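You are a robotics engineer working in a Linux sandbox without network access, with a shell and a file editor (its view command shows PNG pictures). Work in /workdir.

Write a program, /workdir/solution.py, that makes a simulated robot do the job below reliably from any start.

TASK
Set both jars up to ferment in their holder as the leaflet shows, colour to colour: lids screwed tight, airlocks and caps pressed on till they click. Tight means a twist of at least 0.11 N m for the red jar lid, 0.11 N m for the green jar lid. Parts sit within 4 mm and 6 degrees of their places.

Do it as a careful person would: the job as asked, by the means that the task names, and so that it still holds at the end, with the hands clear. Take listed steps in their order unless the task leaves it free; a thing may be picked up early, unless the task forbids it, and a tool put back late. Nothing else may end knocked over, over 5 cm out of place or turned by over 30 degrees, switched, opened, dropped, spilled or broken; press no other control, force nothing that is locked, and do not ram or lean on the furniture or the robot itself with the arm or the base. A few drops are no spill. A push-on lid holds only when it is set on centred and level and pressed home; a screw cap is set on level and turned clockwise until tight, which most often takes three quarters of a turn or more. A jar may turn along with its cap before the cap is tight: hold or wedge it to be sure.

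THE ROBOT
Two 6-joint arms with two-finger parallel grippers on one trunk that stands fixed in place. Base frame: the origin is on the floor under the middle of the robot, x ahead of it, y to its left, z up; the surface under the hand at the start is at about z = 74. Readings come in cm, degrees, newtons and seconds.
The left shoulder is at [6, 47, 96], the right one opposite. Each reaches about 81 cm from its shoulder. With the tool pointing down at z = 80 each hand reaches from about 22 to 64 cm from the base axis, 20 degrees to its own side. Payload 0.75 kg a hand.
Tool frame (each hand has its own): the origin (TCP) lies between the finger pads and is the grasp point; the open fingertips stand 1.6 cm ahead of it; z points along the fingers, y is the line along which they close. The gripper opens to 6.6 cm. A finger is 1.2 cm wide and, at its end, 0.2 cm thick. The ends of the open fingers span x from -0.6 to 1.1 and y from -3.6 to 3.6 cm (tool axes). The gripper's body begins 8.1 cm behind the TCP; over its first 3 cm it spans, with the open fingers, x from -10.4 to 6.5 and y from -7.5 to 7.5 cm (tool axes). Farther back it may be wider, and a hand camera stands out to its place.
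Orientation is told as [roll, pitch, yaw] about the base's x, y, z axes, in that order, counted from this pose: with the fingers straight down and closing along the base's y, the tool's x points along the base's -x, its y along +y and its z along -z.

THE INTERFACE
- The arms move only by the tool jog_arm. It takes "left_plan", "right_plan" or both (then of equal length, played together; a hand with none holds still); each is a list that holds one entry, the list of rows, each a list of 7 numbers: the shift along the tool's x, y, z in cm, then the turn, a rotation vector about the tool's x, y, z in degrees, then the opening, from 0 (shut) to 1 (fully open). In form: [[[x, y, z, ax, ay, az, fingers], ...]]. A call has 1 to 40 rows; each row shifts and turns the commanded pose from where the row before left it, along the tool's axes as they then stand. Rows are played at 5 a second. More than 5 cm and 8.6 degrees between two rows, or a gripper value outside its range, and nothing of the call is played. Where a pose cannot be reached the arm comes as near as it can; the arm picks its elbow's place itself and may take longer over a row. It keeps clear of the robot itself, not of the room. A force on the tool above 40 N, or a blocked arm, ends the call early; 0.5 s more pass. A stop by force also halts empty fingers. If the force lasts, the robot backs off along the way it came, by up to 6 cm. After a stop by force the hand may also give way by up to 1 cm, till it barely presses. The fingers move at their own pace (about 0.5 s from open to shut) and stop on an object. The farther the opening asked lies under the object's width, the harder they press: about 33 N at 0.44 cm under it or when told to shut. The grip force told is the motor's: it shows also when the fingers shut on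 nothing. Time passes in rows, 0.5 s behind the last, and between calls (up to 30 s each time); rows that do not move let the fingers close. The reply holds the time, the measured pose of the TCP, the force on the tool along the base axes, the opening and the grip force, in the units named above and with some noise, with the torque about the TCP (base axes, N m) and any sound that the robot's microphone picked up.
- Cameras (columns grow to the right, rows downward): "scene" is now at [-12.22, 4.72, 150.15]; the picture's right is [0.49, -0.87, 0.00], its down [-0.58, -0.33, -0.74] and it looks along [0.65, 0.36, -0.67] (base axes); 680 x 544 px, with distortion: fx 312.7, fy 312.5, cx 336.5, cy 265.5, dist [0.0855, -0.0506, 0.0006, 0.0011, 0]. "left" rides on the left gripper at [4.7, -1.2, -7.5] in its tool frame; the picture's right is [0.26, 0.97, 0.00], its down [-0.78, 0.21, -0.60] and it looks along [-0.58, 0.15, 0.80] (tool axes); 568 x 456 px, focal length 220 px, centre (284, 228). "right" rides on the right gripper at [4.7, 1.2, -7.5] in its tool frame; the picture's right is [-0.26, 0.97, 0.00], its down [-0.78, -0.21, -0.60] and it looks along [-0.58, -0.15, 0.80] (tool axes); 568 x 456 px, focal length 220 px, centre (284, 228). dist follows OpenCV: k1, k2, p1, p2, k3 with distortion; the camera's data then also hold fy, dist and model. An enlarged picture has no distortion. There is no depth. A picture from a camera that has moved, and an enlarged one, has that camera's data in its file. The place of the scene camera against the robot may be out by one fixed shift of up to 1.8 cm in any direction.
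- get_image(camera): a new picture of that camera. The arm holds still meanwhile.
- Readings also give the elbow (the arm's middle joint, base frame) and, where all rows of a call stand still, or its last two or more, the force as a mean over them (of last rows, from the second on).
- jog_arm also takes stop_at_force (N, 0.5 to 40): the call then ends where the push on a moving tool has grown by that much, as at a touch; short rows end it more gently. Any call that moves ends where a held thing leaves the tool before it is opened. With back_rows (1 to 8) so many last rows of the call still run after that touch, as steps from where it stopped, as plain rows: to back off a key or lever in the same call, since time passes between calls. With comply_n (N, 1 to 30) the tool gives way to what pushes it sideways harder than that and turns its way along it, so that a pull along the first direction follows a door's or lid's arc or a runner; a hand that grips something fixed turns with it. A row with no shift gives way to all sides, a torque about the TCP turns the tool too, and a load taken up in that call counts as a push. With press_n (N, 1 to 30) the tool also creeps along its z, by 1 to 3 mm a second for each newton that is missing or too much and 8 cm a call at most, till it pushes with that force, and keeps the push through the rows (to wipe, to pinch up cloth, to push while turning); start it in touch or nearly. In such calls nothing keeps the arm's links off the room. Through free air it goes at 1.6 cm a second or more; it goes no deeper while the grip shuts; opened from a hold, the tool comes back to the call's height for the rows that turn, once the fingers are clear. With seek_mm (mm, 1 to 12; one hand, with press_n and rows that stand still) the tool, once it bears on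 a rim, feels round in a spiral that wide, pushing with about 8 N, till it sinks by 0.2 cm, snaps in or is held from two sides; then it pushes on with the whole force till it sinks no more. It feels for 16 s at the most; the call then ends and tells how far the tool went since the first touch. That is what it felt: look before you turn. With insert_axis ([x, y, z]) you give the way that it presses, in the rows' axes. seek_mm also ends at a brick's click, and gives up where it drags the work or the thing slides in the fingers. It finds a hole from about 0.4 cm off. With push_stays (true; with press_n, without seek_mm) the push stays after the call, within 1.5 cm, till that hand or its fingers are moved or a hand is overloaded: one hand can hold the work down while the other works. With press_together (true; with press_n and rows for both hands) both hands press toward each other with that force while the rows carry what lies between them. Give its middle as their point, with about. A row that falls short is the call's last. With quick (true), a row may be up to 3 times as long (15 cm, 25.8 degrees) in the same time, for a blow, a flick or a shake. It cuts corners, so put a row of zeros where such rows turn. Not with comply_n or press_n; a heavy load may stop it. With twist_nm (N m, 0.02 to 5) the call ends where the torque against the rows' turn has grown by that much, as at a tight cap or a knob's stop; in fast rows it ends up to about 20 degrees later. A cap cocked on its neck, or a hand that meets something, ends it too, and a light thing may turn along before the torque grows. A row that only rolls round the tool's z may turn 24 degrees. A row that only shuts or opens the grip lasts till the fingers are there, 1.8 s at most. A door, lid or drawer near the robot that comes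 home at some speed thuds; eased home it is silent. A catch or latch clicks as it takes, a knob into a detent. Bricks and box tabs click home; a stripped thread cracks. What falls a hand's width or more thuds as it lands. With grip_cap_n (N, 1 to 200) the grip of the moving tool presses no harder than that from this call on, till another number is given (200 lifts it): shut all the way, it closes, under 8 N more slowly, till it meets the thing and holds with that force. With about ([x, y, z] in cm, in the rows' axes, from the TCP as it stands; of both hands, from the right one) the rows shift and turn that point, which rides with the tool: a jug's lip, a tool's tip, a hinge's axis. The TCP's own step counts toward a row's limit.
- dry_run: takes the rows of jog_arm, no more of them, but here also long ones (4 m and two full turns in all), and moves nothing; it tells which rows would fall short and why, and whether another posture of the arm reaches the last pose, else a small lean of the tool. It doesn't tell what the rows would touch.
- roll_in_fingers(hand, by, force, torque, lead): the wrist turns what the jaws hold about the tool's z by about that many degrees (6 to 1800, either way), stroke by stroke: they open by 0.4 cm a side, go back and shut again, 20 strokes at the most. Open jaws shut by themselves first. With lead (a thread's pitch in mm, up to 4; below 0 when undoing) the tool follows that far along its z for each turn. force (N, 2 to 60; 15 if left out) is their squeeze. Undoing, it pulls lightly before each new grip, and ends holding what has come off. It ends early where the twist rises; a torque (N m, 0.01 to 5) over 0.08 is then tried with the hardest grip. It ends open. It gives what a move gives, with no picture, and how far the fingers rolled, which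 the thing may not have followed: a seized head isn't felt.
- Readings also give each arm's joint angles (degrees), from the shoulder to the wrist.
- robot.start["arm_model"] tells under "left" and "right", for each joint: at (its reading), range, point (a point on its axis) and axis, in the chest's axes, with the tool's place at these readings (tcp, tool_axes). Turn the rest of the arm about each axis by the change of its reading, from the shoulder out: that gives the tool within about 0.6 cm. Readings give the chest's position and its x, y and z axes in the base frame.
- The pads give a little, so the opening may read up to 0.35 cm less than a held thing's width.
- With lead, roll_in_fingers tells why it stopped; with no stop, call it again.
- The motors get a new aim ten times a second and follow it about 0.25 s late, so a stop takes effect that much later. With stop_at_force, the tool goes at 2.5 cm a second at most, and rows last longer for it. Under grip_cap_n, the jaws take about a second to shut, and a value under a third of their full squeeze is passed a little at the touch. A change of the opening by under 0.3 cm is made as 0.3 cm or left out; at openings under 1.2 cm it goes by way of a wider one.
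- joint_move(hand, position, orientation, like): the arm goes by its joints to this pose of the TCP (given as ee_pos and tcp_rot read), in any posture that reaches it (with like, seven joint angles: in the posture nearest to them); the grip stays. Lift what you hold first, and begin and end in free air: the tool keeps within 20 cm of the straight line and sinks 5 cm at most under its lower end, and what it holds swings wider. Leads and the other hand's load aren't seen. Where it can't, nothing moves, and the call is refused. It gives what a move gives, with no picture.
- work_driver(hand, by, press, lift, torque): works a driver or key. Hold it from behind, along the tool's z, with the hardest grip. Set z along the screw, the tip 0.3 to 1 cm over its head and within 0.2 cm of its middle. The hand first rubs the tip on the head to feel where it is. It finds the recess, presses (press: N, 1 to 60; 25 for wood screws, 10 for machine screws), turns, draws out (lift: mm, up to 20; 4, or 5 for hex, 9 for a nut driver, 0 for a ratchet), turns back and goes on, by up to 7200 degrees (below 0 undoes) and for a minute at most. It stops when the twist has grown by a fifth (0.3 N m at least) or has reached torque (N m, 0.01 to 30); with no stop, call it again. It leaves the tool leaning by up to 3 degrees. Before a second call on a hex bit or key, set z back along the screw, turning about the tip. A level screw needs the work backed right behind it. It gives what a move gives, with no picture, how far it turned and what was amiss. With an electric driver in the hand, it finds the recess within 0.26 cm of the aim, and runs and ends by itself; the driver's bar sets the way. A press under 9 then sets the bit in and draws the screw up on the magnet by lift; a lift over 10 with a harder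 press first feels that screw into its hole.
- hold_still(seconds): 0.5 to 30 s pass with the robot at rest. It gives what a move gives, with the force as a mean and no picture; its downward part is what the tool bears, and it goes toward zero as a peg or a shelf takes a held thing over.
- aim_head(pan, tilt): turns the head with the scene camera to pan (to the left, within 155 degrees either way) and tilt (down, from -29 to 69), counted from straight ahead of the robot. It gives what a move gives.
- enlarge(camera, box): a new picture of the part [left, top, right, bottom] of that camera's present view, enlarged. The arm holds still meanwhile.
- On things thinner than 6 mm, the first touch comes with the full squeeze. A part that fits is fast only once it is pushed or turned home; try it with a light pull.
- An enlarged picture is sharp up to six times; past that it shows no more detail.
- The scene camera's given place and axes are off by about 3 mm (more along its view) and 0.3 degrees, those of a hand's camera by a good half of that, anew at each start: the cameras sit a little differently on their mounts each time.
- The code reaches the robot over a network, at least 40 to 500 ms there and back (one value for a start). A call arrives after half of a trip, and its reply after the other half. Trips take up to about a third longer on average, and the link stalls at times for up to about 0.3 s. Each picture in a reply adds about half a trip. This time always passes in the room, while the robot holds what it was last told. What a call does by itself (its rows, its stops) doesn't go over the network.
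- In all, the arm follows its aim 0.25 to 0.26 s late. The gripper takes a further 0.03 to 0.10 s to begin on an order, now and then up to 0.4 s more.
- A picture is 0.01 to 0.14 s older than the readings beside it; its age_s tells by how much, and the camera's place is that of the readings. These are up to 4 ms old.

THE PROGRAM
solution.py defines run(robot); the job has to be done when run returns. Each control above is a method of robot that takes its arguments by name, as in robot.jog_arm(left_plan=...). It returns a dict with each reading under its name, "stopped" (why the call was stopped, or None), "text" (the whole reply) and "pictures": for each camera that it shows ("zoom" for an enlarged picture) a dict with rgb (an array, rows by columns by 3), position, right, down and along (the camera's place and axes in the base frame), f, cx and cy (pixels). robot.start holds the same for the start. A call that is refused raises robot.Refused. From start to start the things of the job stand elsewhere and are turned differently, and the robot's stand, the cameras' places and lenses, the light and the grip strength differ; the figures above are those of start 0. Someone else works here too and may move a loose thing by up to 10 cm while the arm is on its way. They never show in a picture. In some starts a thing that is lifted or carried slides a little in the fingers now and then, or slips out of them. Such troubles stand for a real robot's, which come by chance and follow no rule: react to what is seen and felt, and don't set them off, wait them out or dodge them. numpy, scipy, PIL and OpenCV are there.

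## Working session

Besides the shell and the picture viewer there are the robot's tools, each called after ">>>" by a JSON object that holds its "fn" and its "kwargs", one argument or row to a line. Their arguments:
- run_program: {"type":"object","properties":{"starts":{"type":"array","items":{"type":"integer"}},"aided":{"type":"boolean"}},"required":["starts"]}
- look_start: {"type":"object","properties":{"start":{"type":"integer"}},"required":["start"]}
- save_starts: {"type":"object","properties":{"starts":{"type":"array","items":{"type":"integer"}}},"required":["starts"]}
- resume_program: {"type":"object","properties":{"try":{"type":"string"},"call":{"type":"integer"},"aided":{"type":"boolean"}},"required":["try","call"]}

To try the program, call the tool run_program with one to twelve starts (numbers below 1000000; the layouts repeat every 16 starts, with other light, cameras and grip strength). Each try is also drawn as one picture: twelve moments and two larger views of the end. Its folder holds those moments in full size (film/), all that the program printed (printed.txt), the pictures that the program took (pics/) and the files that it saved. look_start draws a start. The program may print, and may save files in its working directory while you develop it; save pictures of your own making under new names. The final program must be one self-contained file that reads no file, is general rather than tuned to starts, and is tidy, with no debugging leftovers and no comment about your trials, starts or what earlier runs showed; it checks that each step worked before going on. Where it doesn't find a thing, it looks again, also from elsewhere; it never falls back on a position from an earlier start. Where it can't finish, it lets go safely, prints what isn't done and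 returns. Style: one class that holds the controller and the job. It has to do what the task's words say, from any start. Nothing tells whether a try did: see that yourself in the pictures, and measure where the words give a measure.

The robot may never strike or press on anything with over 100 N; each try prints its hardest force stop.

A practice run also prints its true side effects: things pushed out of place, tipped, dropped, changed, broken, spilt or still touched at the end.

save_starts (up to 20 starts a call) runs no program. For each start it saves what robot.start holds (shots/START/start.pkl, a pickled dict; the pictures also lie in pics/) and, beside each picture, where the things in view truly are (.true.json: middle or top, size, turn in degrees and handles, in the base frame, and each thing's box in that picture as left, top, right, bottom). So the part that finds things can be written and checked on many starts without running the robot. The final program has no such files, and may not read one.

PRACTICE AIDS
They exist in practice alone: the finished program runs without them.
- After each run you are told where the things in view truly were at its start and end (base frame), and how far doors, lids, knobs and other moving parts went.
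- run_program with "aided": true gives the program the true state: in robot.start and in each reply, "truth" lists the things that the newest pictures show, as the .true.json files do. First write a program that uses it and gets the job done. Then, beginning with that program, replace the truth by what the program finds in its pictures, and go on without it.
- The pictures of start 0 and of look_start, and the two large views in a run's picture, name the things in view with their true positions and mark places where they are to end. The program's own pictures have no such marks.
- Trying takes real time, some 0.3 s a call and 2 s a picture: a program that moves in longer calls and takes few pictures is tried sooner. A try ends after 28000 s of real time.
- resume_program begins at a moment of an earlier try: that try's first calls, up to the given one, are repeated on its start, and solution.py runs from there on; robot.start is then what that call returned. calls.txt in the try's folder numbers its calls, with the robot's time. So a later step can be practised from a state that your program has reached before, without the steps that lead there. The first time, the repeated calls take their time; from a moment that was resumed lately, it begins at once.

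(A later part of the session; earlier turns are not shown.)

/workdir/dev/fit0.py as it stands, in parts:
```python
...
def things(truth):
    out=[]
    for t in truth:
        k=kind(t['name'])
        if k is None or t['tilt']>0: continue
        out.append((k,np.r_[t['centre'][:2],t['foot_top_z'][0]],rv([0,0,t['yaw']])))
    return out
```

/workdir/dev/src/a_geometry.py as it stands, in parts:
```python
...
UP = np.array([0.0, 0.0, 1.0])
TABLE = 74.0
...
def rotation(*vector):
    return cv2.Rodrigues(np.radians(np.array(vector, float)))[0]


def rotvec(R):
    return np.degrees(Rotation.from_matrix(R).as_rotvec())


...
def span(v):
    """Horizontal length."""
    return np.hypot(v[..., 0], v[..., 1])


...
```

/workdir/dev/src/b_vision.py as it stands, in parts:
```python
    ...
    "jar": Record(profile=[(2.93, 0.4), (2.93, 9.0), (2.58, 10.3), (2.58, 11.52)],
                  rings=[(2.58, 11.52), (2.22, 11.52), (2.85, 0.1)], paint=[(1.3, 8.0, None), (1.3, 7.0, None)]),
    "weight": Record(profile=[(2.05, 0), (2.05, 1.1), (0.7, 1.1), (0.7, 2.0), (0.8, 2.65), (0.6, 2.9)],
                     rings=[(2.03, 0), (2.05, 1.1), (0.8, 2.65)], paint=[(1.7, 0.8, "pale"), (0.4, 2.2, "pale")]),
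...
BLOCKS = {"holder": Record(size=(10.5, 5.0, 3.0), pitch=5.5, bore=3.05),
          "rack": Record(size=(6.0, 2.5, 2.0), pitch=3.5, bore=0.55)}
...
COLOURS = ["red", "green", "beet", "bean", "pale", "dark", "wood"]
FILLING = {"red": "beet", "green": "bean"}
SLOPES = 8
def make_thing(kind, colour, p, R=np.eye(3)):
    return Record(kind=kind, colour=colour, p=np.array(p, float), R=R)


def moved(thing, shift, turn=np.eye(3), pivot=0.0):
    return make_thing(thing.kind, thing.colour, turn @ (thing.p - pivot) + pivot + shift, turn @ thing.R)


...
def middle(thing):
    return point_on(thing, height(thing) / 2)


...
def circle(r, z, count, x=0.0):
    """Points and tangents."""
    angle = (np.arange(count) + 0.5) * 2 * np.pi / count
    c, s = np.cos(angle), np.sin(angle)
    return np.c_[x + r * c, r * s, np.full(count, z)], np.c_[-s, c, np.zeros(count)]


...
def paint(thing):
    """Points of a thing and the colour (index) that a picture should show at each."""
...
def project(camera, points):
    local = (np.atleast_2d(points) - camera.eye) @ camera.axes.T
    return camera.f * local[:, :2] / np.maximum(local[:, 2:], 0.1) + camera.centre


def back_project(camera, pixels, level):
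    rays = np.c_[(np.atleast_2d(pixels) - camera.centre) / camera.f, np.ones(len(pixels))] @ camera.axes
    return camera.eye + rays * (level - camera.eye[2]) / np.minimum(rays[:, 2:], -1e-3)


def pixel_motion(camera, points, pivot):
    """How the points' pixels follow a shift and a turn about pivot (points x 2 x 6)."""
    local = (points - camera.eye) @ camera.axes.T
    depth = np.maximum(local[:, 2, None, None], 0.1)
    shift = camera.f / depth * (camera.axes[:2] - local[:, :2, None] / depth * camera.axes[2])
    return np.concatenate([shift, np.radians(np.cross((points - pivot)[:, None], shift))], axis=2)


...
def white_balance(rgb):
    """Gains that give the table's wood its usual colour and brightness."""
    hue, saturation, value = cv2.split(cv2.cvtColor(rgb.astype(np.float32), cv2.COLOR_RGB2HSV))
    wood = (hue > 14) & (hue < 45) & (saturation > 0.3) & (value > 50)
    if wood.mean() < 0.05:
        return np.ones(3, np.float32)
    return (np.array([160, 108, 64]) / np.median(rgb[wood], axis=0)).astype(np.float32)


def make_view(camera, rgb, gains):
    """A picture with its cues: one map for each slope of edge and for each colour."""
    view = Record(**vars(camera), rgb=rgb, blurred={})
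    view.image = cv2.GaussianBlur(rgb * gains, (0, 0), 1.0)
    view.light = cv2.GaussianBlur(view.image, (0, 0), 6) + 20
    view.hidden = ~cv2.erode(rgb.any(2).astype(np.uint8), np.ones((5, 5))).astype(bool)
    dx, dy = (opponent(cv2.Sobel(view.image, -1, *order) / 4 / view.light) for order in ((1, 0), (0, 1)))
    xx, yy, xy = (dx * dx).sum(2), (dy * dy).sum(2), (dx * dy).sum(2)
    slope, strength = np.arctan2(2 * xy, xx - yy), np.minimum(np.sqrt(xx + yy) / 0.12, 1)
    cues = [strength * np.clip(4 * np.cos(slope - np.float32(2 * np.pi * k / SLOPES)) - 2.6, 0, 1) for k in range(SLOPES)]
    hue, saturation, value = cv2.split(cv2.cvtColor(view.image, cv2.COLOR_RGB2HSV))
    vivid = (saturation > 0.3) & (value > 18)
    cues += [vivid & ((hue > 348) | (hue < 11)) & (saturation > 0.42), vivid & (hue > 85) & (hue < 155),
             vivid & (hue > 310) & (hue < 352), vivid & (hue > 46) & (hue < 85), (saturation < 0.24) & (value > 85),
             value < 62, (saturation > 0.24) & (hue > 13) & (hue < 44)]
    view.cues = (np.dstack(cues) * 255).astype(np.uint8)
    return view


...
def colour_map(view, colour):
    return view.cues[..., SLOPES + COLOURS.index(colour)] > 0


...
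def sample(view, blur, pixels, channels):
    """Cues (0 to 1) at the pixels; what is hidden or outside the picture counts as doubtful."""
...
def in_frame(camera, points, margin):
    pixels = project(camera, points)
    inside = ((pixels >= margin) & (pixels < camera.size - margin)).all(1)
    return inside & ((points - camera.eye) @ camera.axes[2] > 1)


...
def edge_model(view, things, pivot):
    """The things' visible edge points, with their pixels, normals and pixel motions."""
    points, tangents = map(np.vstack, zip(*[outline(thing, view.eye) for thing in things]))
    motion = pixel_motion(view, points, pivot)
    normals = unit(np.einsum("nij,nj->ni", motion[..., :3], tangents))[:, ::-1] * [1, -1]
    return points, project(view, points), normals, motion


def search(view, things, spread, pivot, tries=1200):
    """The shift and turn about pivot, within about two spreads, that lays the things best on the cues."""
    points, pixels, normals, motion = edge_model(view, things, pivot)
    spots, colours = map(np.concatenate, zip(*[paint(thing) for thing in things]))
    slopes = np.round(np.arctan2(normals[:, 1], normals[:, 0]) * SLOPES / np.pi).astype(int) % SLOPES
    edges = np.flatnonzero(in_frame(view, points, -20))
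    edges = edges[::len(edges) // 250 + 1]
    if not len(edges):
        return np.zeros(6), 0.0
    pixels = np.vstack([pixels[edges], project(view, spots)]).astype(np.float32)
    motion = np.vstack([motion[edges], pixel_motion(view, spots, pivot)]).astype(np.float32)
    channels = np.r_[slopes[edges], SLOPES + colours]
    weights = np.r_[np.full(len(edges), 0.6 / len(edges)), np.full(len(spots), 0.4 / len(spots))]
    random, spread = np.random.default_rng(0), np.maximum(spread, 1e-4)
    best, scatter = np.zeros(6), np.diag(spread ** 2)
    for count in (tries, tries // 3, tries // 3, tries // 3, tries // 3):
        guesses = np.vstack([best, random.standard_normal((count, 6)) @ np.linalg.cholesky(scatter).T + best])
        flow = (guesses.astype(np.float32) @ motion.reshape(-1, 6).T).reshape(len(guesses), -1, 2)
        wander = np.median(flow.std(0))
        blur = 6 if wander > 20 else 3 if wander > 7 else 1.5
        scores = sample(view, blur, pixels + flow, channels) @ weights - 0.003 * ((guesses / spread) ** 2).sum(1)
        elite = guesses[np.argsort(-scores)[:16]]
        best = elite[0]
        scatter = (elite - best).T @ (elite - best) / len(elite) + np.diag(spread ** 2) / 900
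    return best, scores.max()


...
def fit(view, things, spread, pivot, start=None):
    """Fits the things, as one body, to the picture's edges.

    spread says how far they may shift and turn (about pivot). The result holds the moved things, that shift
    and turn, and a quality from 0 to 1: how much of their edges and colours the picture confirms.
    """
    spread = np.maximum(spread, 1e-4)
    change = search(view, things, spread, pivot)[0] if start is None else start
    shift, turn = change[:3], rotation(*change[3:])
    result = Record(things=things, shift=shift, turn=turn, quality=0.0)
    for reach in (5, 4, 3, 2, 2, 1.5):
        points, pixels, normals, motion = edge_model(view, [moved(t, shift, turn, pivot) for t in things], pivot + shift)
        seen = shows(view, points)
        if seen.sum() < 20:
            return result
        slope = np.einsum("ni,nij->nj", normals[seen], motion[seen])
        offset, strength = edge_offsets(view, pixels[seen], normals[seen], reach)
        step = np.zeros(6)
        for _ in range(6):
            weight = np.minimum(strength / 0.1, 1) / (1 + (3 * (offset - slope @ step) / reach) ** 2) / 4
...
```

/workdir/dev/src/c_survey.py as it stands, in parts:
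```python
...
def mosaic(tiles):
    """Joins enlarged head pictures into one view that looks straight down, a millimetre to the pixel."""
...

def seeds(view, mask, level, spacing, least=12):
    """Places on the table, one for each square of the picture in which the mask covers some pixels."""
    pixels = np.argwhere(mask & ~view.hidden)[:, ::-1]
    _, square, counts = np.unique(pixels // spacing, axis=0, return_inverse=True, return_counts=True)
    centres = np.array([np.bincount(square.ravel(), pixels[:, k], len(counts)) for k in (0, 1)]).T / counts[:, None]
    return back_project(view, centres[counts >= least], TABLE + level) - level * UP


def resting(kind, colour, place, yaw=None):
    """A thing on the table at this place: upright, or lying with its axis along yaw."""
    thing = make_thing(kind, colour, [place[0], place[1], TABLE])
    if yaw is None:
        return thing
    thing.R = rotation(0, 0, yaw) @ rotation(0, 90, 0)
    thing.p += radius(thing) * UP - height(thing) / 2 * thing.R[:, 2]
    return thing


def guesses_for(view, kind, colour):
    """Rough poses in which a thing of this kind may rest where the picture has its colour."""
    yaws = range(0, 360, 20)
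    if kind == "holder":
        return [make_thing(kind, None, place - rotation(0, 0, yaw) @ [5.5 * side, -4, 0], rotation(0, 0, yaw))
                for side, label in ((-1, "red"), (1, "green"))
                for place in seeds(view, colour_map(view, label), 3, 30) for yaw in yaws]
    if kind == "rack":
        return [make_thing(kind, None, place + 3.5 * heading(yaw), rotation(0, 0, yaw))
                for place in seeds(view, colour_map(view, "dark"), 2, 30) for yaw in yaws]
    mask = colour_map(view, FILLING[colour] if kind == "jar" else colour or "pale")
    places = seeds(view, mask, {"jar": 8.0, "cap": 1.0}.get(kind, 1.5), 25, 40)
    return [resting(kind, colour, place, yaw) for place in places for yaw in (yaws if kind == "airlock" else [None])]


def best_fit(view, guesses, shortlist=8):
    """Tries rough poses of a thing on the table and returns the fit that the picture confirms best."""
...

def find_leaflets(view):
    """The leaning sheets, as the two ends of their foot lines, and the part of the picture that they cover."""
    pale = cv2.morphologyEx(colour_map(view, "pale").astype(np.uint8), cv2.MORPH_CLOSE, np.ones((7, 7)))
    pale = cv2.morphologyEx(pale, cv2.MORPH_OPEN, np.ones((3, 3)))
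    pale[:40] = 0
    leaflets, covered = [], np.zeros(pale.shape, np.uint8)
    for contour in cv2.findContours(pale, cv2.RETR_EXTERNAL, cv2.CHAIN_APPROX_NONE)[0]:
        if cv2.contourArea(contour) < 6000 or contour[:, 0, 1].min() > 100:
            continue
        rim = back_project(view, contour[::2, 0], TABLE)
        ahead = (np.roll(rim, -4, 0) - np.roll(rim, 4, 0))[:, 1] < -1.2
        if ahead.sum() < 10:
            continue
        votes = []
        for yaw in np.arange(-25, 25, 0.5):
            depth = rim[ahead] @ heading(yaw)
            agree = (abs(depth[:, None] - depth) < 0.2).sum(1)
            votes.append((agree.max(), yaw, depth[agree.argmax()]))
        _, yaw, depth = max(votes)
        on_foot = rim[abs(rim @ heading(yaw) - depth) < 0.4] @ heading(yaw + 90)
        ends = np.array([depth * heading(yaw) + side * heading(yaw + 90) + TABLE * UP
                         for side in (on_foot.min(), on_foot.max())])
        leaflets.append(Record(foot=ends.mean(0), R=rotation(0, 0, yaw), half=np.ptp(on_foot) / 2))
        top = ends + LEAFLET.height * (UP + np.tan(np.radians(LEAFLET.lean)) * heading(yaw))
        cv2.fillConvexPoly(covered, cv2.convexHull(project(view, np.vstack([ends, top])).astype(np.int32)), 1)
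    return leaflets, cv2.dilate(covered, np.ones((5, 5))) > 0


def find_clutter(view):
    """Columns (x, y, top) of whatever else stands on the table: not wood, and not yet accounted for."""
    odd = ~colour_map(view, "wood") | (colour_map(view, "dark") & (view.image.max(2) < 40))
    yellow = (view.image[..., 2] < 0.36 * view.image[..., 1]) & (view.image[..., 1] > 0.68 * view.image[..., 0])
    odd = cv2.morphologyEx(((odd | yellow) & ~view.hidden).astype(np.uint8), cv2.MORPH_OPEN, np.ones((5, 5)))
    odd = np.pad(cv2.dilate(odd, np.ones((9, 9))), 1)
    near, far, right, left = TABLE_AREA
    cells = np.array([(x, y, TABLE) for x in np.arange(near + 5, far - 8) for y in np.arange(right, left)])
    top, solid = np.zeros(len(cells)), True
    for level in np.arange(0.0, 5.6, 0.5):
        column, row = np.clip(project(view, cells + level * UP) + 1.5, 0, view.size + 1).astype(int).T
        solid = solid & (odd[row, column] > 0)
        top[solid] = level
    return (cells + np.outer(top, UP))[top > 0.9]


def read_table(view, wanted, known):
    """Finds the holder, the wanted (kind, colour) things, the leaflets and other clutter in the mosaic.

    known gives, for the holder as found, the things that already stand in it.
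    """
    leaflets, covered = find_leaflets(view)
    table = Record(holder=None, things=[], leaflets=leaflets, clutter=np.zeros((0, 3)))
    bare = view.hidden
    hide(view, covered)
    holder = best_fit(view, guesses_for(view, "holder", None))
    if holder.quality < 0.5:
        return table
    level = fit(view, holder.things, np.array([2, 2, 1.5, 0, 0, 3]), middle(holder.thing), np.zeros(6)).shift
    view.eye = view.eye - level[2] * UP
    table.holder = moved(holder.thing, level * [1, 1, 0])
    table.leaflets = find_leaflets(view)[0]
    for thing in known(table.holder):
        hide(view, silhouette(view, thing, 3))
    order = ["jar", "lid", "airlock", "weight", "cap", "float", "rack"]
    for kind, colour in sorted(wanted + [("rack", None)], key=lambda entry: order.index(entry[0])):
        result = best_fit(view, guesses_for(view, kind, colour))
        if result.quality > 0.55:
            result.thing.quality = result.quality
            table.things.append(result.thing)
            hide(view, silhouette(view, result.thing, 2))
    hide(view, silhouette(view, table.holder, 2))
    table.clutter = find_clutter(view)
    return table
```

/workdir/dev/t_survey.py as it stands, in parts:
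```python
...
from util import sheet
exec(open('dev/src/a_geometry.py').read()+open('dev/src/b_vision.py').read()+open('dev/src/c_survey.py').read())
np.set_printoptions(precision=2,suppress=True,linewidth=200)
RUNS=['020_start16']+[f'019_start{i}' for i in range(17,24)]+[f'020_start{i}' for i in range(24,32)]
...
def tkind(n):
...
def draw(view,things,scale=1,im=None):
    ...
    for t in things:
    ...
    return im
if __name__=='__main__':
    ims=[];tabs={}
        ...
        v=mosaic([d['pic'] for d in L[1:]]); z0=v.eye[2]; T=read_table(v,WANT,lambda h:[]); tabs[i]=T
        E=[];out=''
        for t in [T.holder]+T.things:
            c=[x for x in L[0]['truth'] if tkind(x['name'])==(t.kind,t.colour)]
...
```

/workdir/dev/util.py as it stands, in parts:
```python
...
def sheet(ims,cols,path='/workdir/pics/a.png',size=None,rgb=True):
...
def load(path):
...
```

View /workdir/pics/a.png

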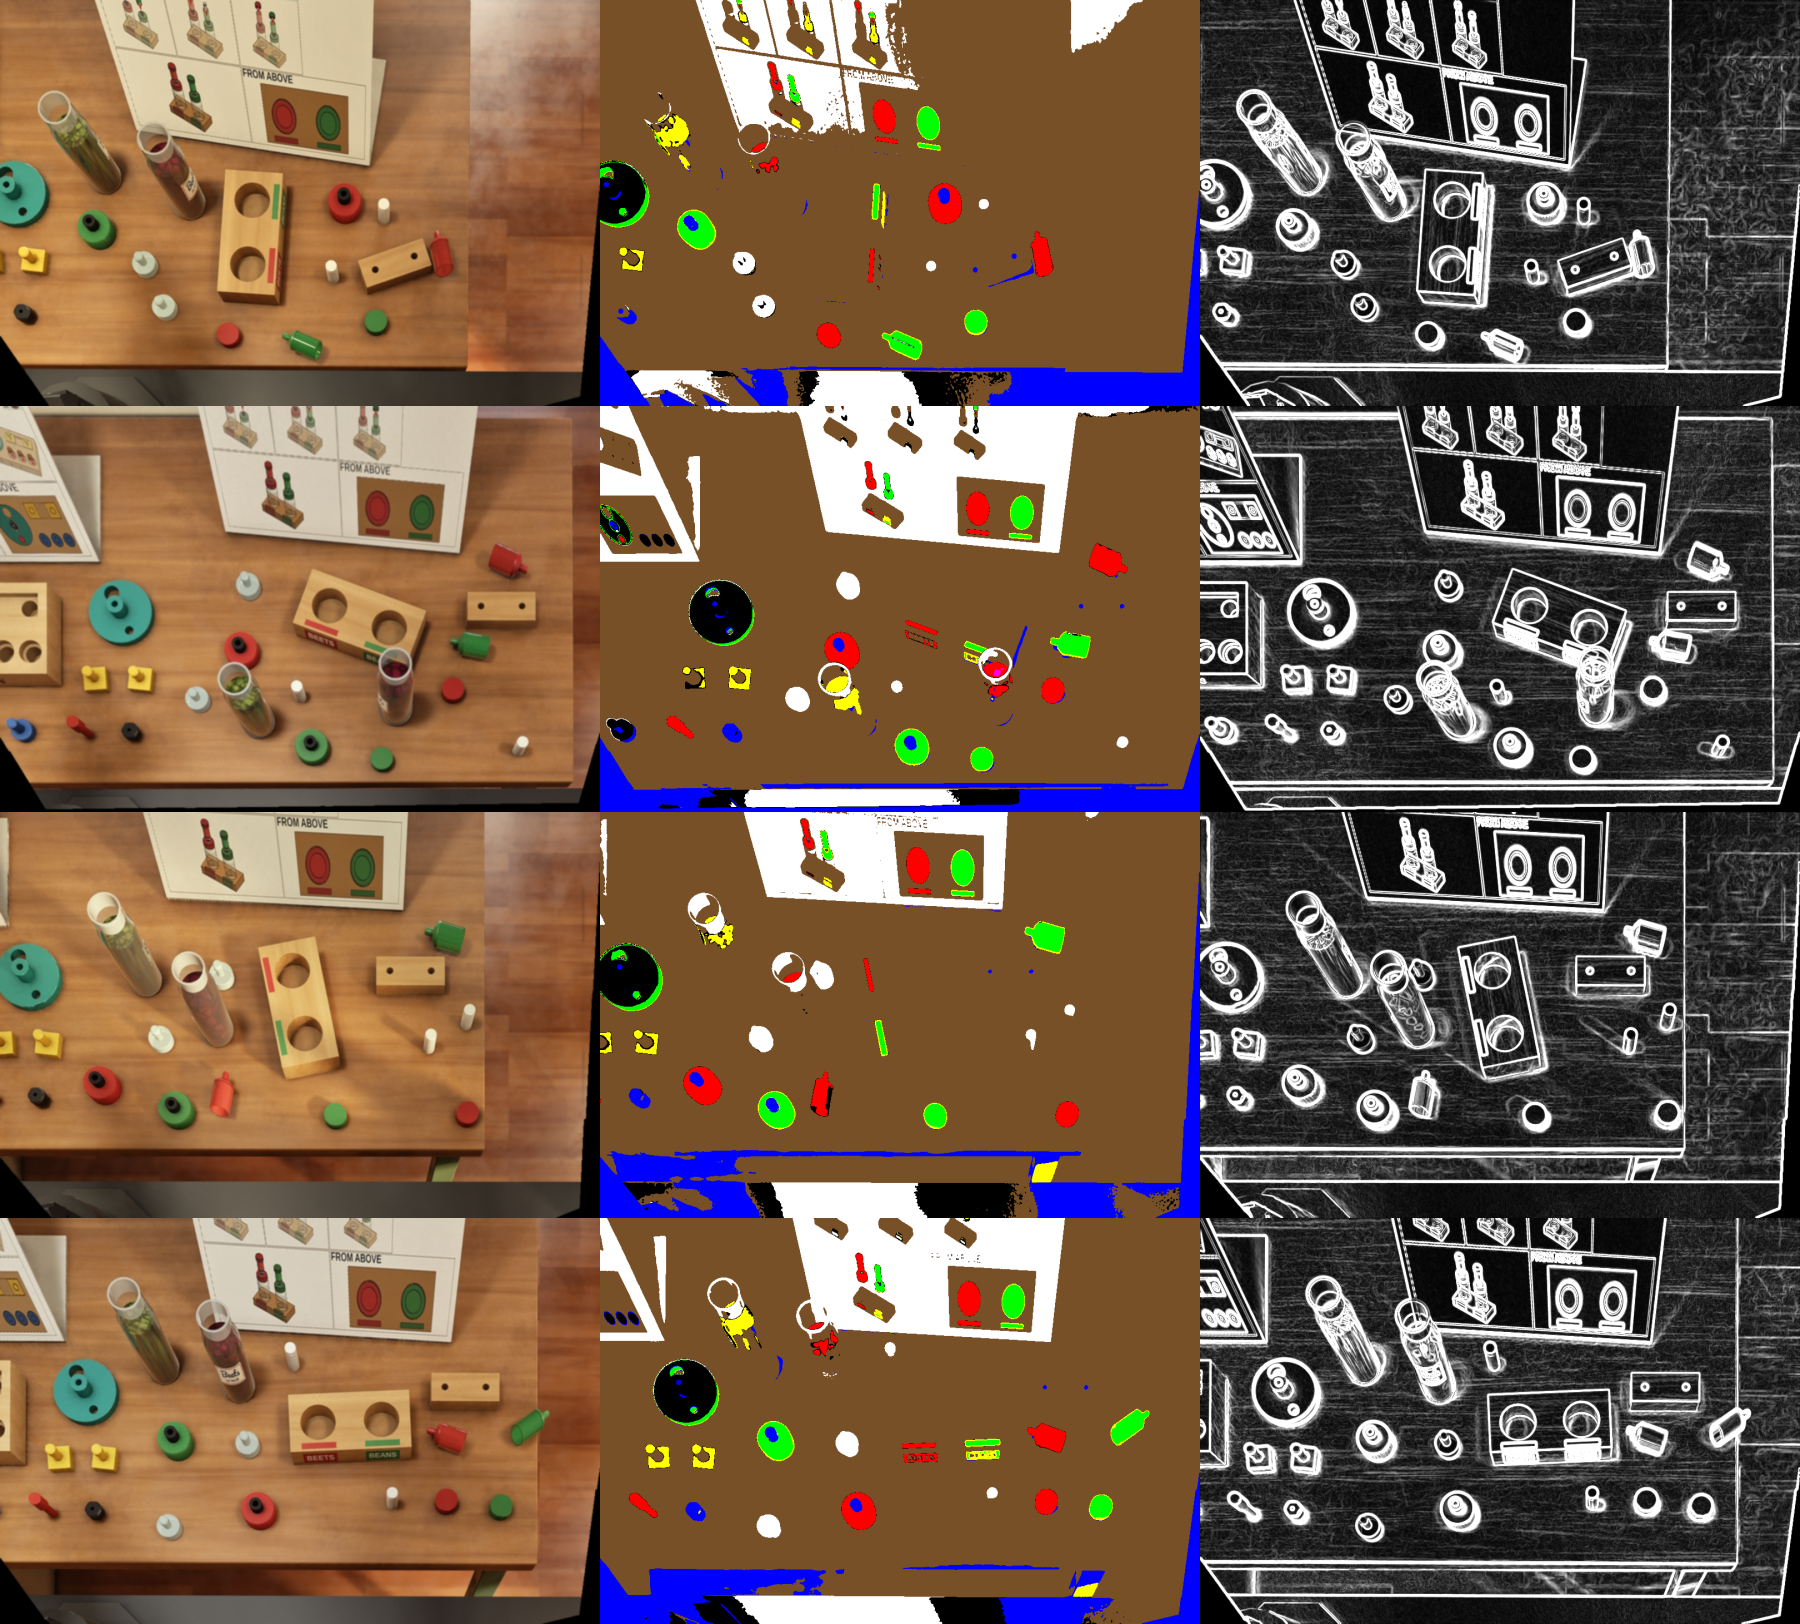

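```bash
cd /workdir; cat >> dev/t_survey.py <<'EOF'
EOF
python - <<'EOF'
s=open('/workdir/dev/t_survey.py').read()
s=s.replace("if __name__=='__main__':","""def truth_things(truth):
    out=[]
    for x in truth:
        k,c=tkind(x['name'])
        if k is None: continue
        if x['tilt']>60 and k=='airlock': t=resting(k,c,x['centre'],x['yaw']+180)
        else: t=make_thing(k,c,[*x['centre'][:2],x['foot_top_z'][0]],rotation(0,0,x['yaw']))
        out.append(t)
    return out
if __name__=='__main__':""")
open('/workdir/dev/t_survey.py','w').write(s)
EOF
cat > /tmp/v.py <<'EOF'
import sys; sys.path.insert(0,'dev')
from t_survey import *
V=[]
for i in range(16):
    L=pickle.load(open(f'runs/{RUNS[i]}/log.pkl','rb'))
    v=mosaic([d['pic'] for d in L[1:]]); T=truth_things(L[0]['truth'])
    r=fit(v,T,np.array([1.,1,1,.4,.4,.4]),np.array([45,15,74.]))
    lf=[x for x in L[0]['truth'] if 'leaflet' in x['name'] or 'sheet' in x['name'] or x['size'][0]>40]
    hsv=cv2.cvtColor(v.rgb.astype(np.float32),cv2.COLOR_RGB2HSV)
    m=(hsv[...,1]<.3)&(hsv[...,2]>120); m[300:]=0; m[:,:300]=0; m[:,750:]=0
    w=np.median(v.rgb[m],0); wood=np.array([160,108,64])/white_balance(v.rgb)
    print(i,'%.2f'%r.quality,r.shift,rotvec(r.turn),w,wood,wood/w,[(x['centre'],x['yaw']) for x in lf])
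    V.append((v.rgb,{k:getattr(v,k) for k in('eye','axes','f','centre','size')},r.things))
pickle.dump(V,open('/tmp/V.pkl','wb'))
EOF
python /tmp/v.py
```

```text
0 0.82 [ 1.15 -1.31  0.2 ] [-0.26 -0.06 -0.48] [191. 178. 160.] [140.  95.  62.] [0.73 0.53 0.39] []
1 0.87 [-0.64 -0.99  0.21] [-0.16 -0.13 -0.05] [213. 193. 175.] [173. 116.  75.] [0.81 0.6  0.43] []
2 0.87 [-0.62 -0.32 -0.02] [0.22 0.15 0.17] [186. 189. 185.] [140. 101.  65.] [0.75 0.53 0.35] []
3 0.89 [ 0.32 -0.83 -0.58] [0.23 0.39 0.21] [204. 186. 169.] [148.  97.  58.] [0.73 0.52 0.34] []
4 0.83 [ 1.29 -0.98  0.02] [-0.1   0.13 -0.21] [208. 183. 160.] [153.  94.  53.] [0.74 0.51 0.33] []
5 0.87 [-0.31 -1.31  0.57] [-0.27 -0.34  0.07] [215. 201. 185.] [161. 105.  63.] [0.75 0.52 0.34] []
6 0.87 [ 1.11 -0.01 -0.02] [ 0.1   0.1  -0.16] [209. 196. 177.] [156. 105.  68.] [0.75 0.54 0.38] []
7 0.85 [1.22 0.82 0.38] [ 0.24 -0.13  0.1 ] [215. 198. 185.] [163. 107.  70.] [0.76 0.54 0.38] []
8 0.86 [-0.56 -0.76 -0.59] [ 0.29  0.36 -0.05] [195. 195. 183.] [151. 109.  73.] [0.77 0.56 0.4 ] []
9 0.88 [-1.25 -0.92 -0.19] [-0.19  0.12  0.23] [194. 182. 167.] [149.  99.  58.] [0.77 0.54 0.35] []
10 0.89 [-1.44  0.04  0.36] [ 0.1   0.11 -0.27] [218. 205. 187.] [158. 105.  65.] [0.72 0.51 0.35] []
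11 0.81 [-0.63 -0.86  0.24] [-0.14  0.18  0.24] [204. 187. 173.] [149.  97.  61.] [0.73 0.52 0.35] []
12 0.89 [0.19 1.18 0.64] [-0.12 -0.23  0.16] [191. 179. 163.] [138.  90.  54.] [0.72 0.5  0.33] []
13 0.88 [ 0.02  1.14 -0.08] [ 0.22  0.51 -0.1 ] [205. 187. 167.] [153.  98.  57.] [0.75 0.52 0.34] []
14 0.88 [ 0.43 -0.19 -0.44] [ 0.11  0.39 -0.02] [216. 191. 172.] [153.  95.  56.] [0.71 0.5  0.33] []
15 0.87 [-1.25 -1.13 -0.3 ] [ 0.21  0.23 -0.18] [205. 187. 167.] [150.  96.  55.] [0.73 0.51 0.33] []
```

```bash
cd /workdir; sed -i 's/np.array(\[160, 108, 64\])/np.array([153, 108, 72])/' dev/src/b_vision.py; cat > /tmp/v.py <<'EOF'
import sys; sys.path.insert(0,'dev')
from t_survey import *
V=pickle.load(open('/tmp/V.pkl','rb')); S={}
for rgb,c,T in V:
    v=make_view(Record(**c),rgb,white_balance(rgb)); hsv=cv2.cvtColor(v.image,cv2.COLOR_RGB2HSV)
    for t in T:
        P,C=paint(t); u=project(v,P).round().astype(int); x=hsv[u[:,1],u[:,0]]
        for k in set(C): S.setdefault((t.kind,COLOURS[k]),[]).append(x[C==k])
    u=project(v,np.random.uniform([35,-12,74],[60,45,74],(3000,3))).astype(int); x=hsv[u[:,1],u[:,0]]; S.setdefault(('table',''),[]).append(x[(x[:,0]>12)&(x[:,0]<45)])
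for k,x in sorted(S.items()):
    x=np.vstack(x); x[:,0]=(x[:,0]+120)%360-120
    print(k,*[np.percentile(x[:,j],[2,10,30,50,70,90,98]).round(2 if j==1 else 0) for j in range(3)])
ims=[]
for rgb,c,T in V[:16]:
    v=make_view(Record(**c),rgb,white_balance(rgb)); im=draw(v,[t for t in T if t.kind=='jar'],1,np.clip(v.image,0,255).astype(np.uint8))
    for t in T:
        if t.kind=='jar':
            for u in project(v,paint(t)[0]): cv2.circle(im,tuple(u.astype(int)),1,(0,0,255),-1)
            u=project(v,middle(t))[0]; ims.append(cv2.getRectSubPix(im,(130,210),tuple(u)))
sheet(ims,11,size=(156,252))
EOF
python /tmp/v.py
```

```text
('airlock', 'green') [ 25. 102. 114. 120. 123. 125. 129.] [0.33 0.41 0.5  0.53 0.56 0.59 0.63] [ 55.  79.  99. 109. 116. 129. 151.]
('airlock', 'red') [ 1.  2.  4.  5.  6.  8. 27.] [0.48 0.58 0.7  0.75 0.78 0.81 0.84] [102. 122. 141. 151. 160. 179. 219.]
('cap', 'green') [ 90. 101. 115. 120. 122. 125. 127.] [0.41 0.43 0.46 0.47 0.48 0.55 0.65] [ 39.  59. 113. 118. 128. 143. 159.]
('cap', 'red') [2. 2. 2. 3. 4. 5. 6.] [0.63 0.67 0.72 0.74 0.75 0.83 0.89] [ 74.  99. 155. 167. 172. 180. 189.]
('float', 'pale') [-83.  19.  25.  29.  57. 220. 233.] [0.01 0.03 0.06 0.14 0.23 0.34 0.41] [101. 118. 145. 173. 217. 243. 255.]
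('holder', 'green') [110. 115. 118. 123. 125. 126. 131.] [0.14 0.4  0.41 0.42 0.43 0.44 0.45] [123. 128. 135. 139. 145. 151. 158.]
('holder', 'red') [1. 1. 2. 2. 4. 4. 5.] [0.5  0.61 0.63 0.65 0.66 0.68 0.7 ] [148. 172. 187. 189. 192. 197. 208.]
('holder', 'wood') [34. 34. 35. 37. 38. 39. 41.] [0.31 0.36 0.4  0.42 0.44 0.47 0.5 ] [184. 194. 201. 205. 210. 215. 220.]
('jar', 'bean') [38. 45. 53. 58. 64. 70. 82.] [0.06 0.1  0.34 0.42 0.44 0.49 0.54] [ 72.  85. 101. 117. 131. 152. 195.]
('jar', 'beet') [-63.  -8.   0.   5.  10.  17.  43.] [0.04 0.12 0.29 0.46 0.51 0.56 0.7 ] [ 60.  79.  97. 111. 130. 150. 205.]
('lid', 'dark') [-43. -28.  -4.  10.  22.  32.  41.] [0.03 0.04 0.06 0.09 0.15 0.22 0.32] [ 7. 13. 30. 41. 46. 52. 56.]
('lid', 'green') [ 19.  95. 112. 119. 126. 128. 129.] [0.1  0.37 0.42 0.45 0.47 0.59 0.63] [ 24.  56.  95. 138. 149. 153. 158.]
('lid', 'red') [-8.  1.  2.  3.  4.  5. 19.] [0.06 0.51 0.64 0.68 0.72 0.85 0.88] [ 36.  97. 149. 174. 185. 193. 197.]
('table', '') [20. 25. 26. 27. 28. 34. 38.] [0.26 0.44 0.5  0.53 0.56 0.61 0.74] [ 73. 105. 146. 161. 173. 192. 211.]
('weight', 'pale') [ 67. 109. 161. 193. 199. 203. 207.] [0.04 0.05 0.07 0.09 0.12 0.14 0.16] [145. 165. 188. 200. 209. 222. 233.]
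```

View /workdir/pics/a.png

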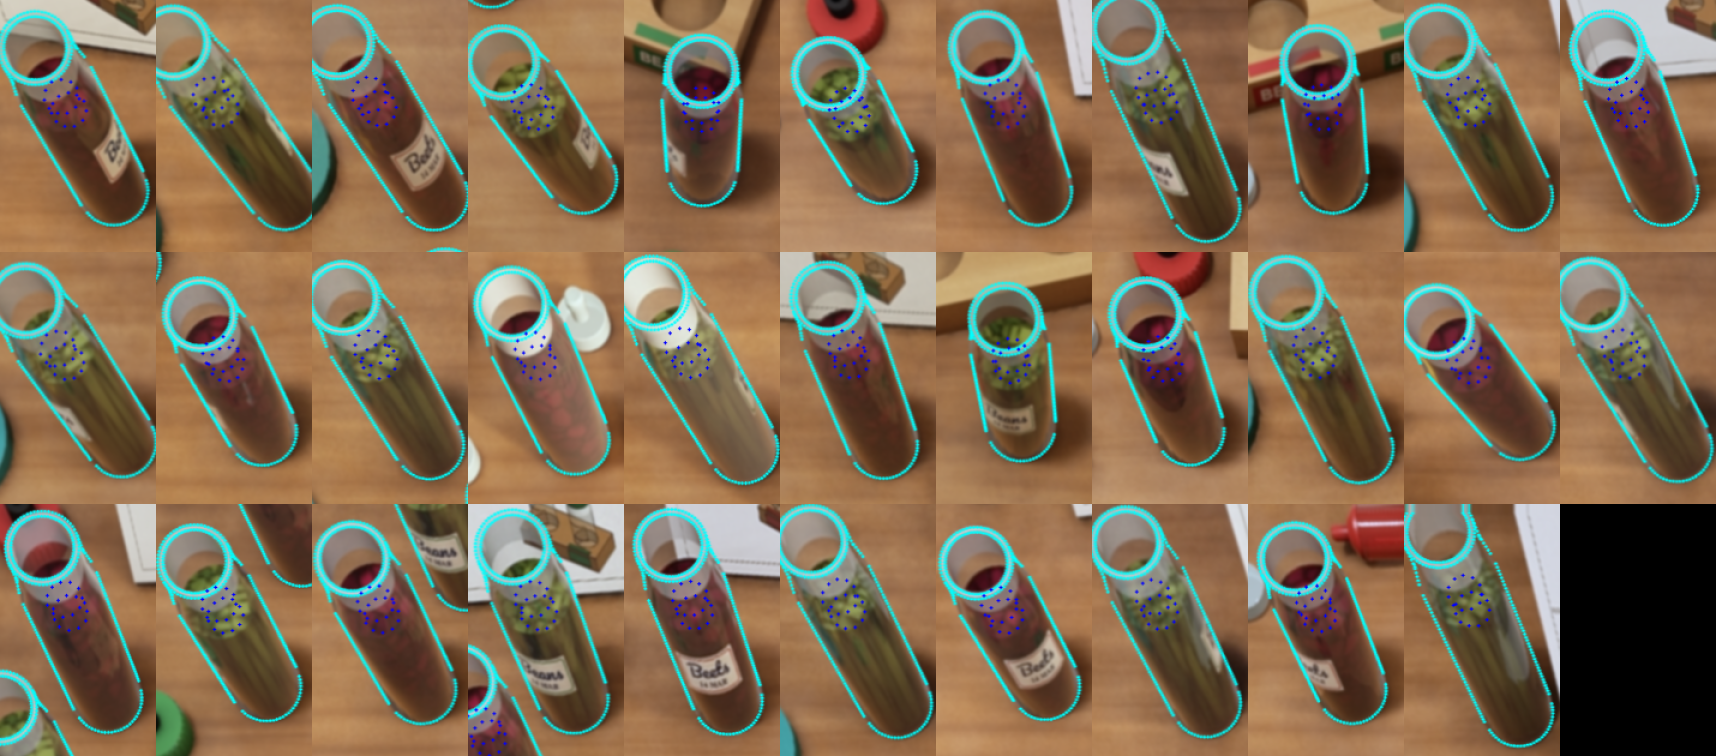

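```bash
cd /workdir; python - <<'EOF'
s=open('dev/src/b_vision.py').read()
a=s.index('    vivid = (saturation > 0.3)'); b=s.index('    view.cues = ')
s=s[:a]+'''    hue, lit = (hue + 120) % 360 - 120, value > 15
    cues += [lit & (abs(hue) < 12) & (saturation > 0.45), lit & (abs(hue - 120) < 32) & (saturation > 0.25),
             lit & (abs(hue + 9) < 25) & (saturation > 0.15), lit & (abs(hue - 68) < 24) & (saturation > 0.15),
             (saturation < 0.27) & (value > 85), (value < 62) | ((value < 85) & (saturation > 0.5) & (abs(hue - 25) < 12)),
             (abs(hue - 30) < 15) & (saturation > 0.25)]
'''+s[b:]
s=s.replace('''rings=[(2.58, 11.52), (2.22, 11.52), (2.85, 0.1)], paint=[(1.3, 8.0, None), (1.3, 7.0, None)]),''','''rings=[(2.58, 11.52), (2.22, 11.52), (2.85, 0.1)],
                  paint=[(1.5, 7.4, None), (1.3, 6.4, None), (2.4, 11.52, "pale")]),''')
open('dev/src/b_vision.py','w').write(s)
s=open('dev/src/c_survey.py').read()
s=s.replace('''    yellow = (view.image[..., 2] < 0.36 * view.image[..., 1]) & (view.image[..., 1] > 0.68 * view.image[..., 0])
''','').replace('((odd | yellow) & ~view.hidden)','(odd & ~view.hidden)').replace('''odd = ~colour_map(view, "wood") | (colour_map(view, "dark") & (view.image.max(2) < 40))''','''odd = ~colour_map(view, "wood") | colour_map(view, "bean") | (view.image.max(2) < 35)''').replace('    bare = view.hidden\n','').replace('"jar": 8.0','"jar": 7.0')
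open('dev/src/c_survey.py','w').write(s)
s=open('dev/t_survey.py').read()
s=s.replace("        E=[];out=''","        E=[];out=''\n        if T.holder is None: print(i,'NO HOLDER'); continue")
open('dev/t_survey.py','w').write(s)
EOF
python dev/t_survey.py 'range(16)' | sed 's/array//g'
```

```text
0 6.2s n12 dz-0.2 [ 1.19 -1.31] [ 5.87 12.11]  hol0.00 jar0.70 jar0.86 lid0.95 lid0.92 air0.92(90) air0.90(-0) wei0.96 wei0.95 cap0.98 cap0.95 flo0.56![-21.23  43.82] rack?0.62 [(([ 80., -24.]), 24, 25), (([63., 26.]), -8, 42)]
1 6.1s n11 dz-0.4 [-0.78 -1.03] [0.08 0.05]  hol0.00 jar0.84 jar0.84 lid0.96 lid0.94 air0.94(1) air0.92(-0) wei0.96 wei0.92 cap0.98 cap0.96 rack?0.70 [(([74.,  4.]), 7, 42), (([72., 67.]), 3, 8)]
2 NO HOLDER
3 NO HOLDER
4 6.3s n11 dz-0.1 [ 1.26 -0.98] [2.97 1.08]  hol0.00 jar0.82 jar0.86 lid0.97 lid0.94 air0.93(90) air0.89(-1) wei0.91 cap0.97 cap0.94 flo0.58![10.35 -3.72] rack?0.62 [(([66., 11.]), -6, 42), (([64., 62.]), 1, 19)]
5 NO HOLDER
6 6.7s n10 dz0.1 [1.19 0.02] [11.39 13.05]  hol0.00 jar0.86 jar0.80 lid0.96 lid0.94 air0.93(-0) air0.77(-1) cap0.97 cap0.93 flo0.58![38.04 43.53] rack?0.61 [(([59., 66.]), 2, 13), (([60.,  5.]), -8, 42)]
7 NO HOLDER
8 6.6s n11 dz0.8 [-0.35 -0.75] [0.12 0.09]  hol0.00 jar0.64 jar0.82 lid0.94 lid0.93 air0.92(-0) air0.91(-1) wei0.94 wei0.94 cap0.97 cap0.93 rack?0.63 [(([67., 20.]), -3, 43), (([68., 66.]), 2, 14)]
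9 7.1s n13 dz0.3 [-1.22 -0.89] [ 5.69 16.48]  hol0.00 jar0.86 jar0.84 lid0.91 lid0.94 air0.86(-0) air0.88(1) wei0.95 wei0.94 cap0.97 cap0.97 flo0.97 flo0.63![-21.24  61.77] rack?0.71 [(([73., -3.]), 1, 43), (([71., 63.]), 2, 19)]
10 6.5s n11 dz-0.3 [-1.4   0.03] [0.14 0.09]  hol0.00 jar0.85 jar0.81 lid0.94 lid0.96 air0.92(-0) air0.89(-1) wei0.95 wei0.93 cap0.97 cap0.98 rack?0.64 [(([57., 65.]), 1, 12), (([55., 10.]), 0, 42)]
11 6.7s n11 dz-0.1 [-0.57 -0.85] [0.13 0.07]  hol0.00 jar0.78 jar0.84 lid0.82 lid0.94 air0.88(1) air0.89(92) wei0.95 wei0.92 cap0.96 cap0.96 rack?0.60 [(([63.,  5.]), 2, 42), (([62., 65.]), 2, 13)]
12 6.7s n11 dz-0.7 [0.15 1.13] [0.13 0.05]  hol0.00 jar0.85 jar0.70 lid0.97 lid0.95 air0.94(-0) air0.90(-0) wei0.95 wei0.93 cap0.97 cap0.91 rack?0.65 [(([63., 66.]), 2, 11), (([63., 17.]), 4, 42)]
13 6.9s n11 dz0.2 [0.21 1.14] [0.13 0.08]  hol0.00 jar0.68 jar0.80 lid0.96 lid0.92 air0.86(1) air0.91(-0) wei0.94 wei0.93 cap0.96 cap0.96 rack?0.59 [(([69., 14.]), -4, 46), (([68., 66.]), 2, 12)]
14 6.6s n11 dz0.6 [ 0.59 -0.15] [0.07 0.07]  hol0.00 jar0.83 jar0.80 lid0.95 lid0.96 air0.93(0) air0.89(-0) wei0.95 wei0.91 cap0.97 cap0.95 rack?0.62 [(([63., 11.]), 6, 42), (([63., 66.]), 1, 13)]
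15 NO HOLDER
```

```bash
cd /workdir; python - <<'EOF'
s=open('dev/src/b_vision.py').read()
a=s.index('def search('); b=s.index('    random, spread = ')
s=s[:a]+'''def template(view, things, most):
    """Points of the things, the cue that each should meet, and its weight."""
    points, _, normals, _ = edge_model(view, things, things[0].p)
    spots, colours = map(np.concatenate, zip(*[paint(thing) for thing in things]))
    slopes = np.round(np.arctan2(normals[:, 1], normals[:, 0]) * SLOPES / np.pi).astype(int) % SLOPES
    edges = np.flatnonzero(in_frame(view, points, -20))
    edges = edges[::len(edges) // most + 1]
    weights = np.r_[np.full(len(edges), 0.6 / max(len(edges), 1)), np.full(len(spots), 0.4 / len(spots))]
    return np.vstack([points[edges], spots]), np.r_[slopes[edges], SLOPES + colours], weights


def search(view, things, spread, pivot, tries=1200):
    """The shift and turn about pivot, within about two spreads, that lays the things best on the cues."""
    points, channels, weights = template(view, things, 250)
    pixels, motion = project(view, points).astype(np.float32), pixel_motion(view, points, pivot).astype(np.float32)
'''+s[b:]
s=s.replace('return best, scores.max()','return best').replace('search(view, things, spread, pivot)[0] if','search(view, things, spread, pivot) if')
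s=s.replace("points, pixels, normals, motion = edge_model(view, [moved","points, pixels, normals, motion = edge_model(view, [moved")
open('dev/src/b_vision.py','w').write(s)
s=open('dev/src/c_survey.py').read()
a=s.index('def seeds('); b=s.index('def resting(')
s=s[:a]+s[b:]
a=s.index('def guesses_for('); b=s.index('def find_leaflets(')
s=s[:a]+'''def spot(view, kind, colour):
    """Looks all over the mosaic for a thing resting on the table; returns the fit that it confirms best."""
    centre, yaws = np.array([50.0, 15.0, TABLE]), np.arange(0, 360, 6)
    if kind in BLOCKS:
        marks = [("red", (-5.5, -4, 3)), ("green", (5.5, -4, 3))] if kind == "holder" else [("dark", (-3.5, 0, 2))]
        forms = [(make_thing(kind, None, centre, rotation(0, 0, yaw)), tint, rotation(0, 0, yaw) @ at)
                 for tint, at in marks for yaw in yaws]
    elif kind == "airlock":
        forms = [(resting(kind, colour, centre, yaw), colour, 1.6 * UP) for yaw in yaws[::2]]
    else:
        tint, at = {"jar": (FILLING.get(colour), 7.0 * UP), "lid": (colour, [-2, 0, 1.5])}.get(kind, (colour or "pale", UP))
        forms = [(resting(kind, colour, centre), tint, np.array(at))]
    seeds = {tint: 4 * np.argwhere((colour_map(view, tint) & ~view.hidden)[::4, ::4])[:, ::-1] for _, tint, _ in forms}
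    guesses = []
    for thing, tint, at in forms:
        shifts = back_project(view, seeds[tint][::len(seeds[tint]) * len(forms) // 120000 + 1], TABLE + at[2]) - at - centre
        points, channels, weights = template(view, [thing], 70)
        pixels = project(view, points) + shifts[:, None, :2] @ pixel_motion(view, points, centre)[..., :2].reshape(-1, 2).T.reshape(2, -1) if False else None
        flow = (shifts @ pixel_motion(view, points, centre)[..., :3].reshape(-1, 3).T).reshape(len(shifts), len(points), 2)
        scores = sample(view, 3, (project(view, points) + flow).astype(np.float32), channels) @ weights
        guesses += [(scores[i], thing, shifts[i]) for i in np.argsort(-scores)[:600 // len(forms)]]
    shortlist = []
    for _, thing, shift in sorted(guesses, key=lambda guess: -guess[0]):
        guess = moved(thing, shift)
        if len(shortlist) < 7 and all(span(guess.p - t.p) > 1.5 or abs(guess.R - t.R).max() > 0.4 for t in shortlist):
            shortlist.append(guess)
    spread = np.array([0.5, 0.5, 0, 0, 0, 5 * (len(forms) > 1)])
    return max([fit(view, [guess], spread, middle(guess)) for guess in shortlist] + [Record(quality=0.0)],
               key=lambda result: result.quality)


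'''.replace('''        pixels = project(view, points) + shifts[:, None, :2] @ pixel_motion(view, points, centre)[..., :2].reshape(-1, 2).T.reshape(2, -1) if False else None
''','')+s[b:]
s=s.replace('best_fit(view, guesses_for(view, "holder", None))','spot(view, "holder", None)').replace('best_fit(view, guesses_for(view, kind, colour))','spot(view, kind, colour)')
open('dev/src/c_survey.py','w').write(s)
EOF
python dev/t_survey.py 'range(16)' | sed 's/array//g'
```

```text
0 4.4s n12 dz-0.2 [ 1.22 -1.34] [6.73 6.84]  hol0.00 jar0.70 jar0.86 lid0.95 lid0.92 air0.91(90) air0.90(-0) wei0.96 wei0.95 cap0.98 cap0.95 flo0.56![ 24.37 -24.73] rack?0.97 [(([ 80., -24.]), 24, 25), (([63., 26.]), -8, 42)]
1 4.3s n11 dz-0.4 [-0.79 -1.04] [0.07 0.05]  hol0.00 jar0.84 jar0.84 lid0.96 lid0.94 air0.95(1) air0.92(-0) wei0.96 wei0.92 cap0.98 cap0.97 rack?0.97 [(([74.,  4.]), 7, 42), (([72., 67.]), 3, 8)]
2 4.6s n13 dz0.1 [-0.53 -0.33] [0.04 0.07]  hol0.00 jar0.89 jar0.81 lid0.91 lid0.97 air0.90(1) air0.84(-2) wei0.95 wei0.95 cap0.97 cap0.95 flo0.91 flo0.90 rack?0.97 [(([66., 10.]), -5, 42), (([62., 63.]), 1, 18)]
3 4.5s n12 dz0.8 [ 0.54 -0.82] [0.04 0.09]  hol0.00 jar0.83 jar0.81 lid0.96 lid0.94 air0.92(-0) air0.91(1) wei0.96 wei0.93 cap0.97 cap0.95 flo0.90 rack?0.97 [(([62.,  2.]), 1, 42), (([63., 66.]), 2, 14)]
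4 4.3s n13 dz-0.1 [ 1.26 -0.96] [0.05 0.05]  hol0.00 jar0.82 jar0.86 lid0.97 lid0.94 air0.94(90) air0.89(-1) wei0.94 wei0.91 cap0.97 cap0.95 flo0.90 flo0.85 rack?0.97 [(([66., 11.]), -6, 42), (([64., 62.]), 1, 19)]
5 4.5s n13 dz-0.6 [-0.34 -1.32] [0.12 0.08]  hol0.00 jar0.73 jar0.87 lid0.96 lid0.92 air0.85(1) air0.76(2) wei0.96 wei0.93 cap0.97 cap0.98 flo0.98 flo0.98 rack?0.95 [(([62., 67.]), 3, 9), (([64., 11.]), 5, 43)]
6 4.3s n13 dz0.1 [1.2  0.04] [10.25 11.7 ]  hol0.00 jar0.85 jar0.80 lid0.96 lid0.94 air0.93(-1) air0.77(-0) wei0.94 wei0.91 cap0.97 cap0.93 flo0.85 flo0.55![38.55 43.95] rack?0.98 [(([59., 66.]), 2, 13), (([60.,  5.]), -8, 42)]
7 4.4s n13 dz-0.5 [1.16 0.82] [0.08 0.04]  hol0.00 jar0.73 jar0.79 lid0.93 lid0.95 air0.91(0) air0.89(0) wei0.92 wei0.89 cap0.98 cap0.96 flo0.97 flo0.90 rack?0.63 [(([ 76., -17.]), -20, 4), (([73., 21.]), -2, 42)]
8 4.2s n11 dz0.8 [-0.36 -0.75] [0.13 0.08]  hol0.00 jar0.64 jar0.82 lid0.94 lid0.93 air0.92(0) air0.91(-0) wei0.95 wei0.93 cap0.98 cap0.93 rack?0.97 [(([67., 20.]), -3, 43), (([68., 66.]), 2, 14)]
9 4.2s n13 dz0.3 [-1.05 -0.89] [12.51 18.4 ]  hol0.00 jar0.86 jar0.85 lid0.91 lid0.94 air0.87(0) air0.88(-1) wei0.95 wei0.94 cap0.97 cap0.97 flo0.97 flo0.56![47.03 68.98] rack?0.96 [(([73., -3.]), 1, 43), (([71., 63.]), 2, 19)]
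10 4.0s n11 dz-0.3 [-1.4   0.03] [0.14 0.09]  hol0.00 jar0.85 jar0.81 lid0.94 lid0.96 air0.93(-0) air0.89(-1) wei0.95 wei0.93 cap0.97 cap0.98 rack?0.97 [(([57., 65.]), 1, 12), (([55., 10.]), 0, 42)]
11 3.9s n11 dz-0.1 [-0.57 -0.85] [0.13 0.08]  hol0.00 jar0.78 jar0.84 lid0.82 lid0.94 air0.88(1) air0.89(92) wei0.95 wei0.92 cap0.97 cap0.96 rack?0.97 [(([63.,  5.]), 2, 42), (([62., 65.]), 2, 13)]
12 4.1s n13 dz-0.7 [0.18 1.14] [0.13 0.05]  hol0.00 jar0.85 jar0.71 lid0.97 lid0.95 air0.94(-1) air0.91(-0) wei0.95 wei0.93 cap0.97 cap0.91 flo0.90 flo0.88 rack?0.97 [(([63., 66.]), 2, 11), (([63., 17.]), 4, 42)]
13 4.1s n12 dz0.2 [0.18 1.14] [0.12 0.07]  hol0.00 jar0.69 jar0.80 lid0.96 lid0.92 air0.87(-0) air0.91(-0) wei0.94 wei0.94 cap0.96 cap0.97 flo0.97 rack?0.97 [(([69., 14.]), -4, 46), (([68., 66.]), 2, 12)]
14 4.2s n12 dz0.6 [ 0.58 -0.16] [0.07 0.07]  hol0.00 jar0.82 jar0.80 lid0.95 lid0.95 air0.94(2) air0.89(0) wei0.95 wei0.91 cap0.98 cap0.95 flo0.87 rack?0.97 [(([63., 11.]), 6, 42), (([63., 66.]), 1, 13)]
15 4.2s n11 dz0.5 [-0.95 -1.11] [0.14 0.08]  hol0.00 jar0.85 jar0.76 lid0.96 lid0.94 air0.85(-1) air0.88(-1) wei0.95 wei0.87 cap0.98 cap0.98 rack?0.78 [(([67., 68.]), 2, 9), (([66., 16.]), -3, 43)]
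```

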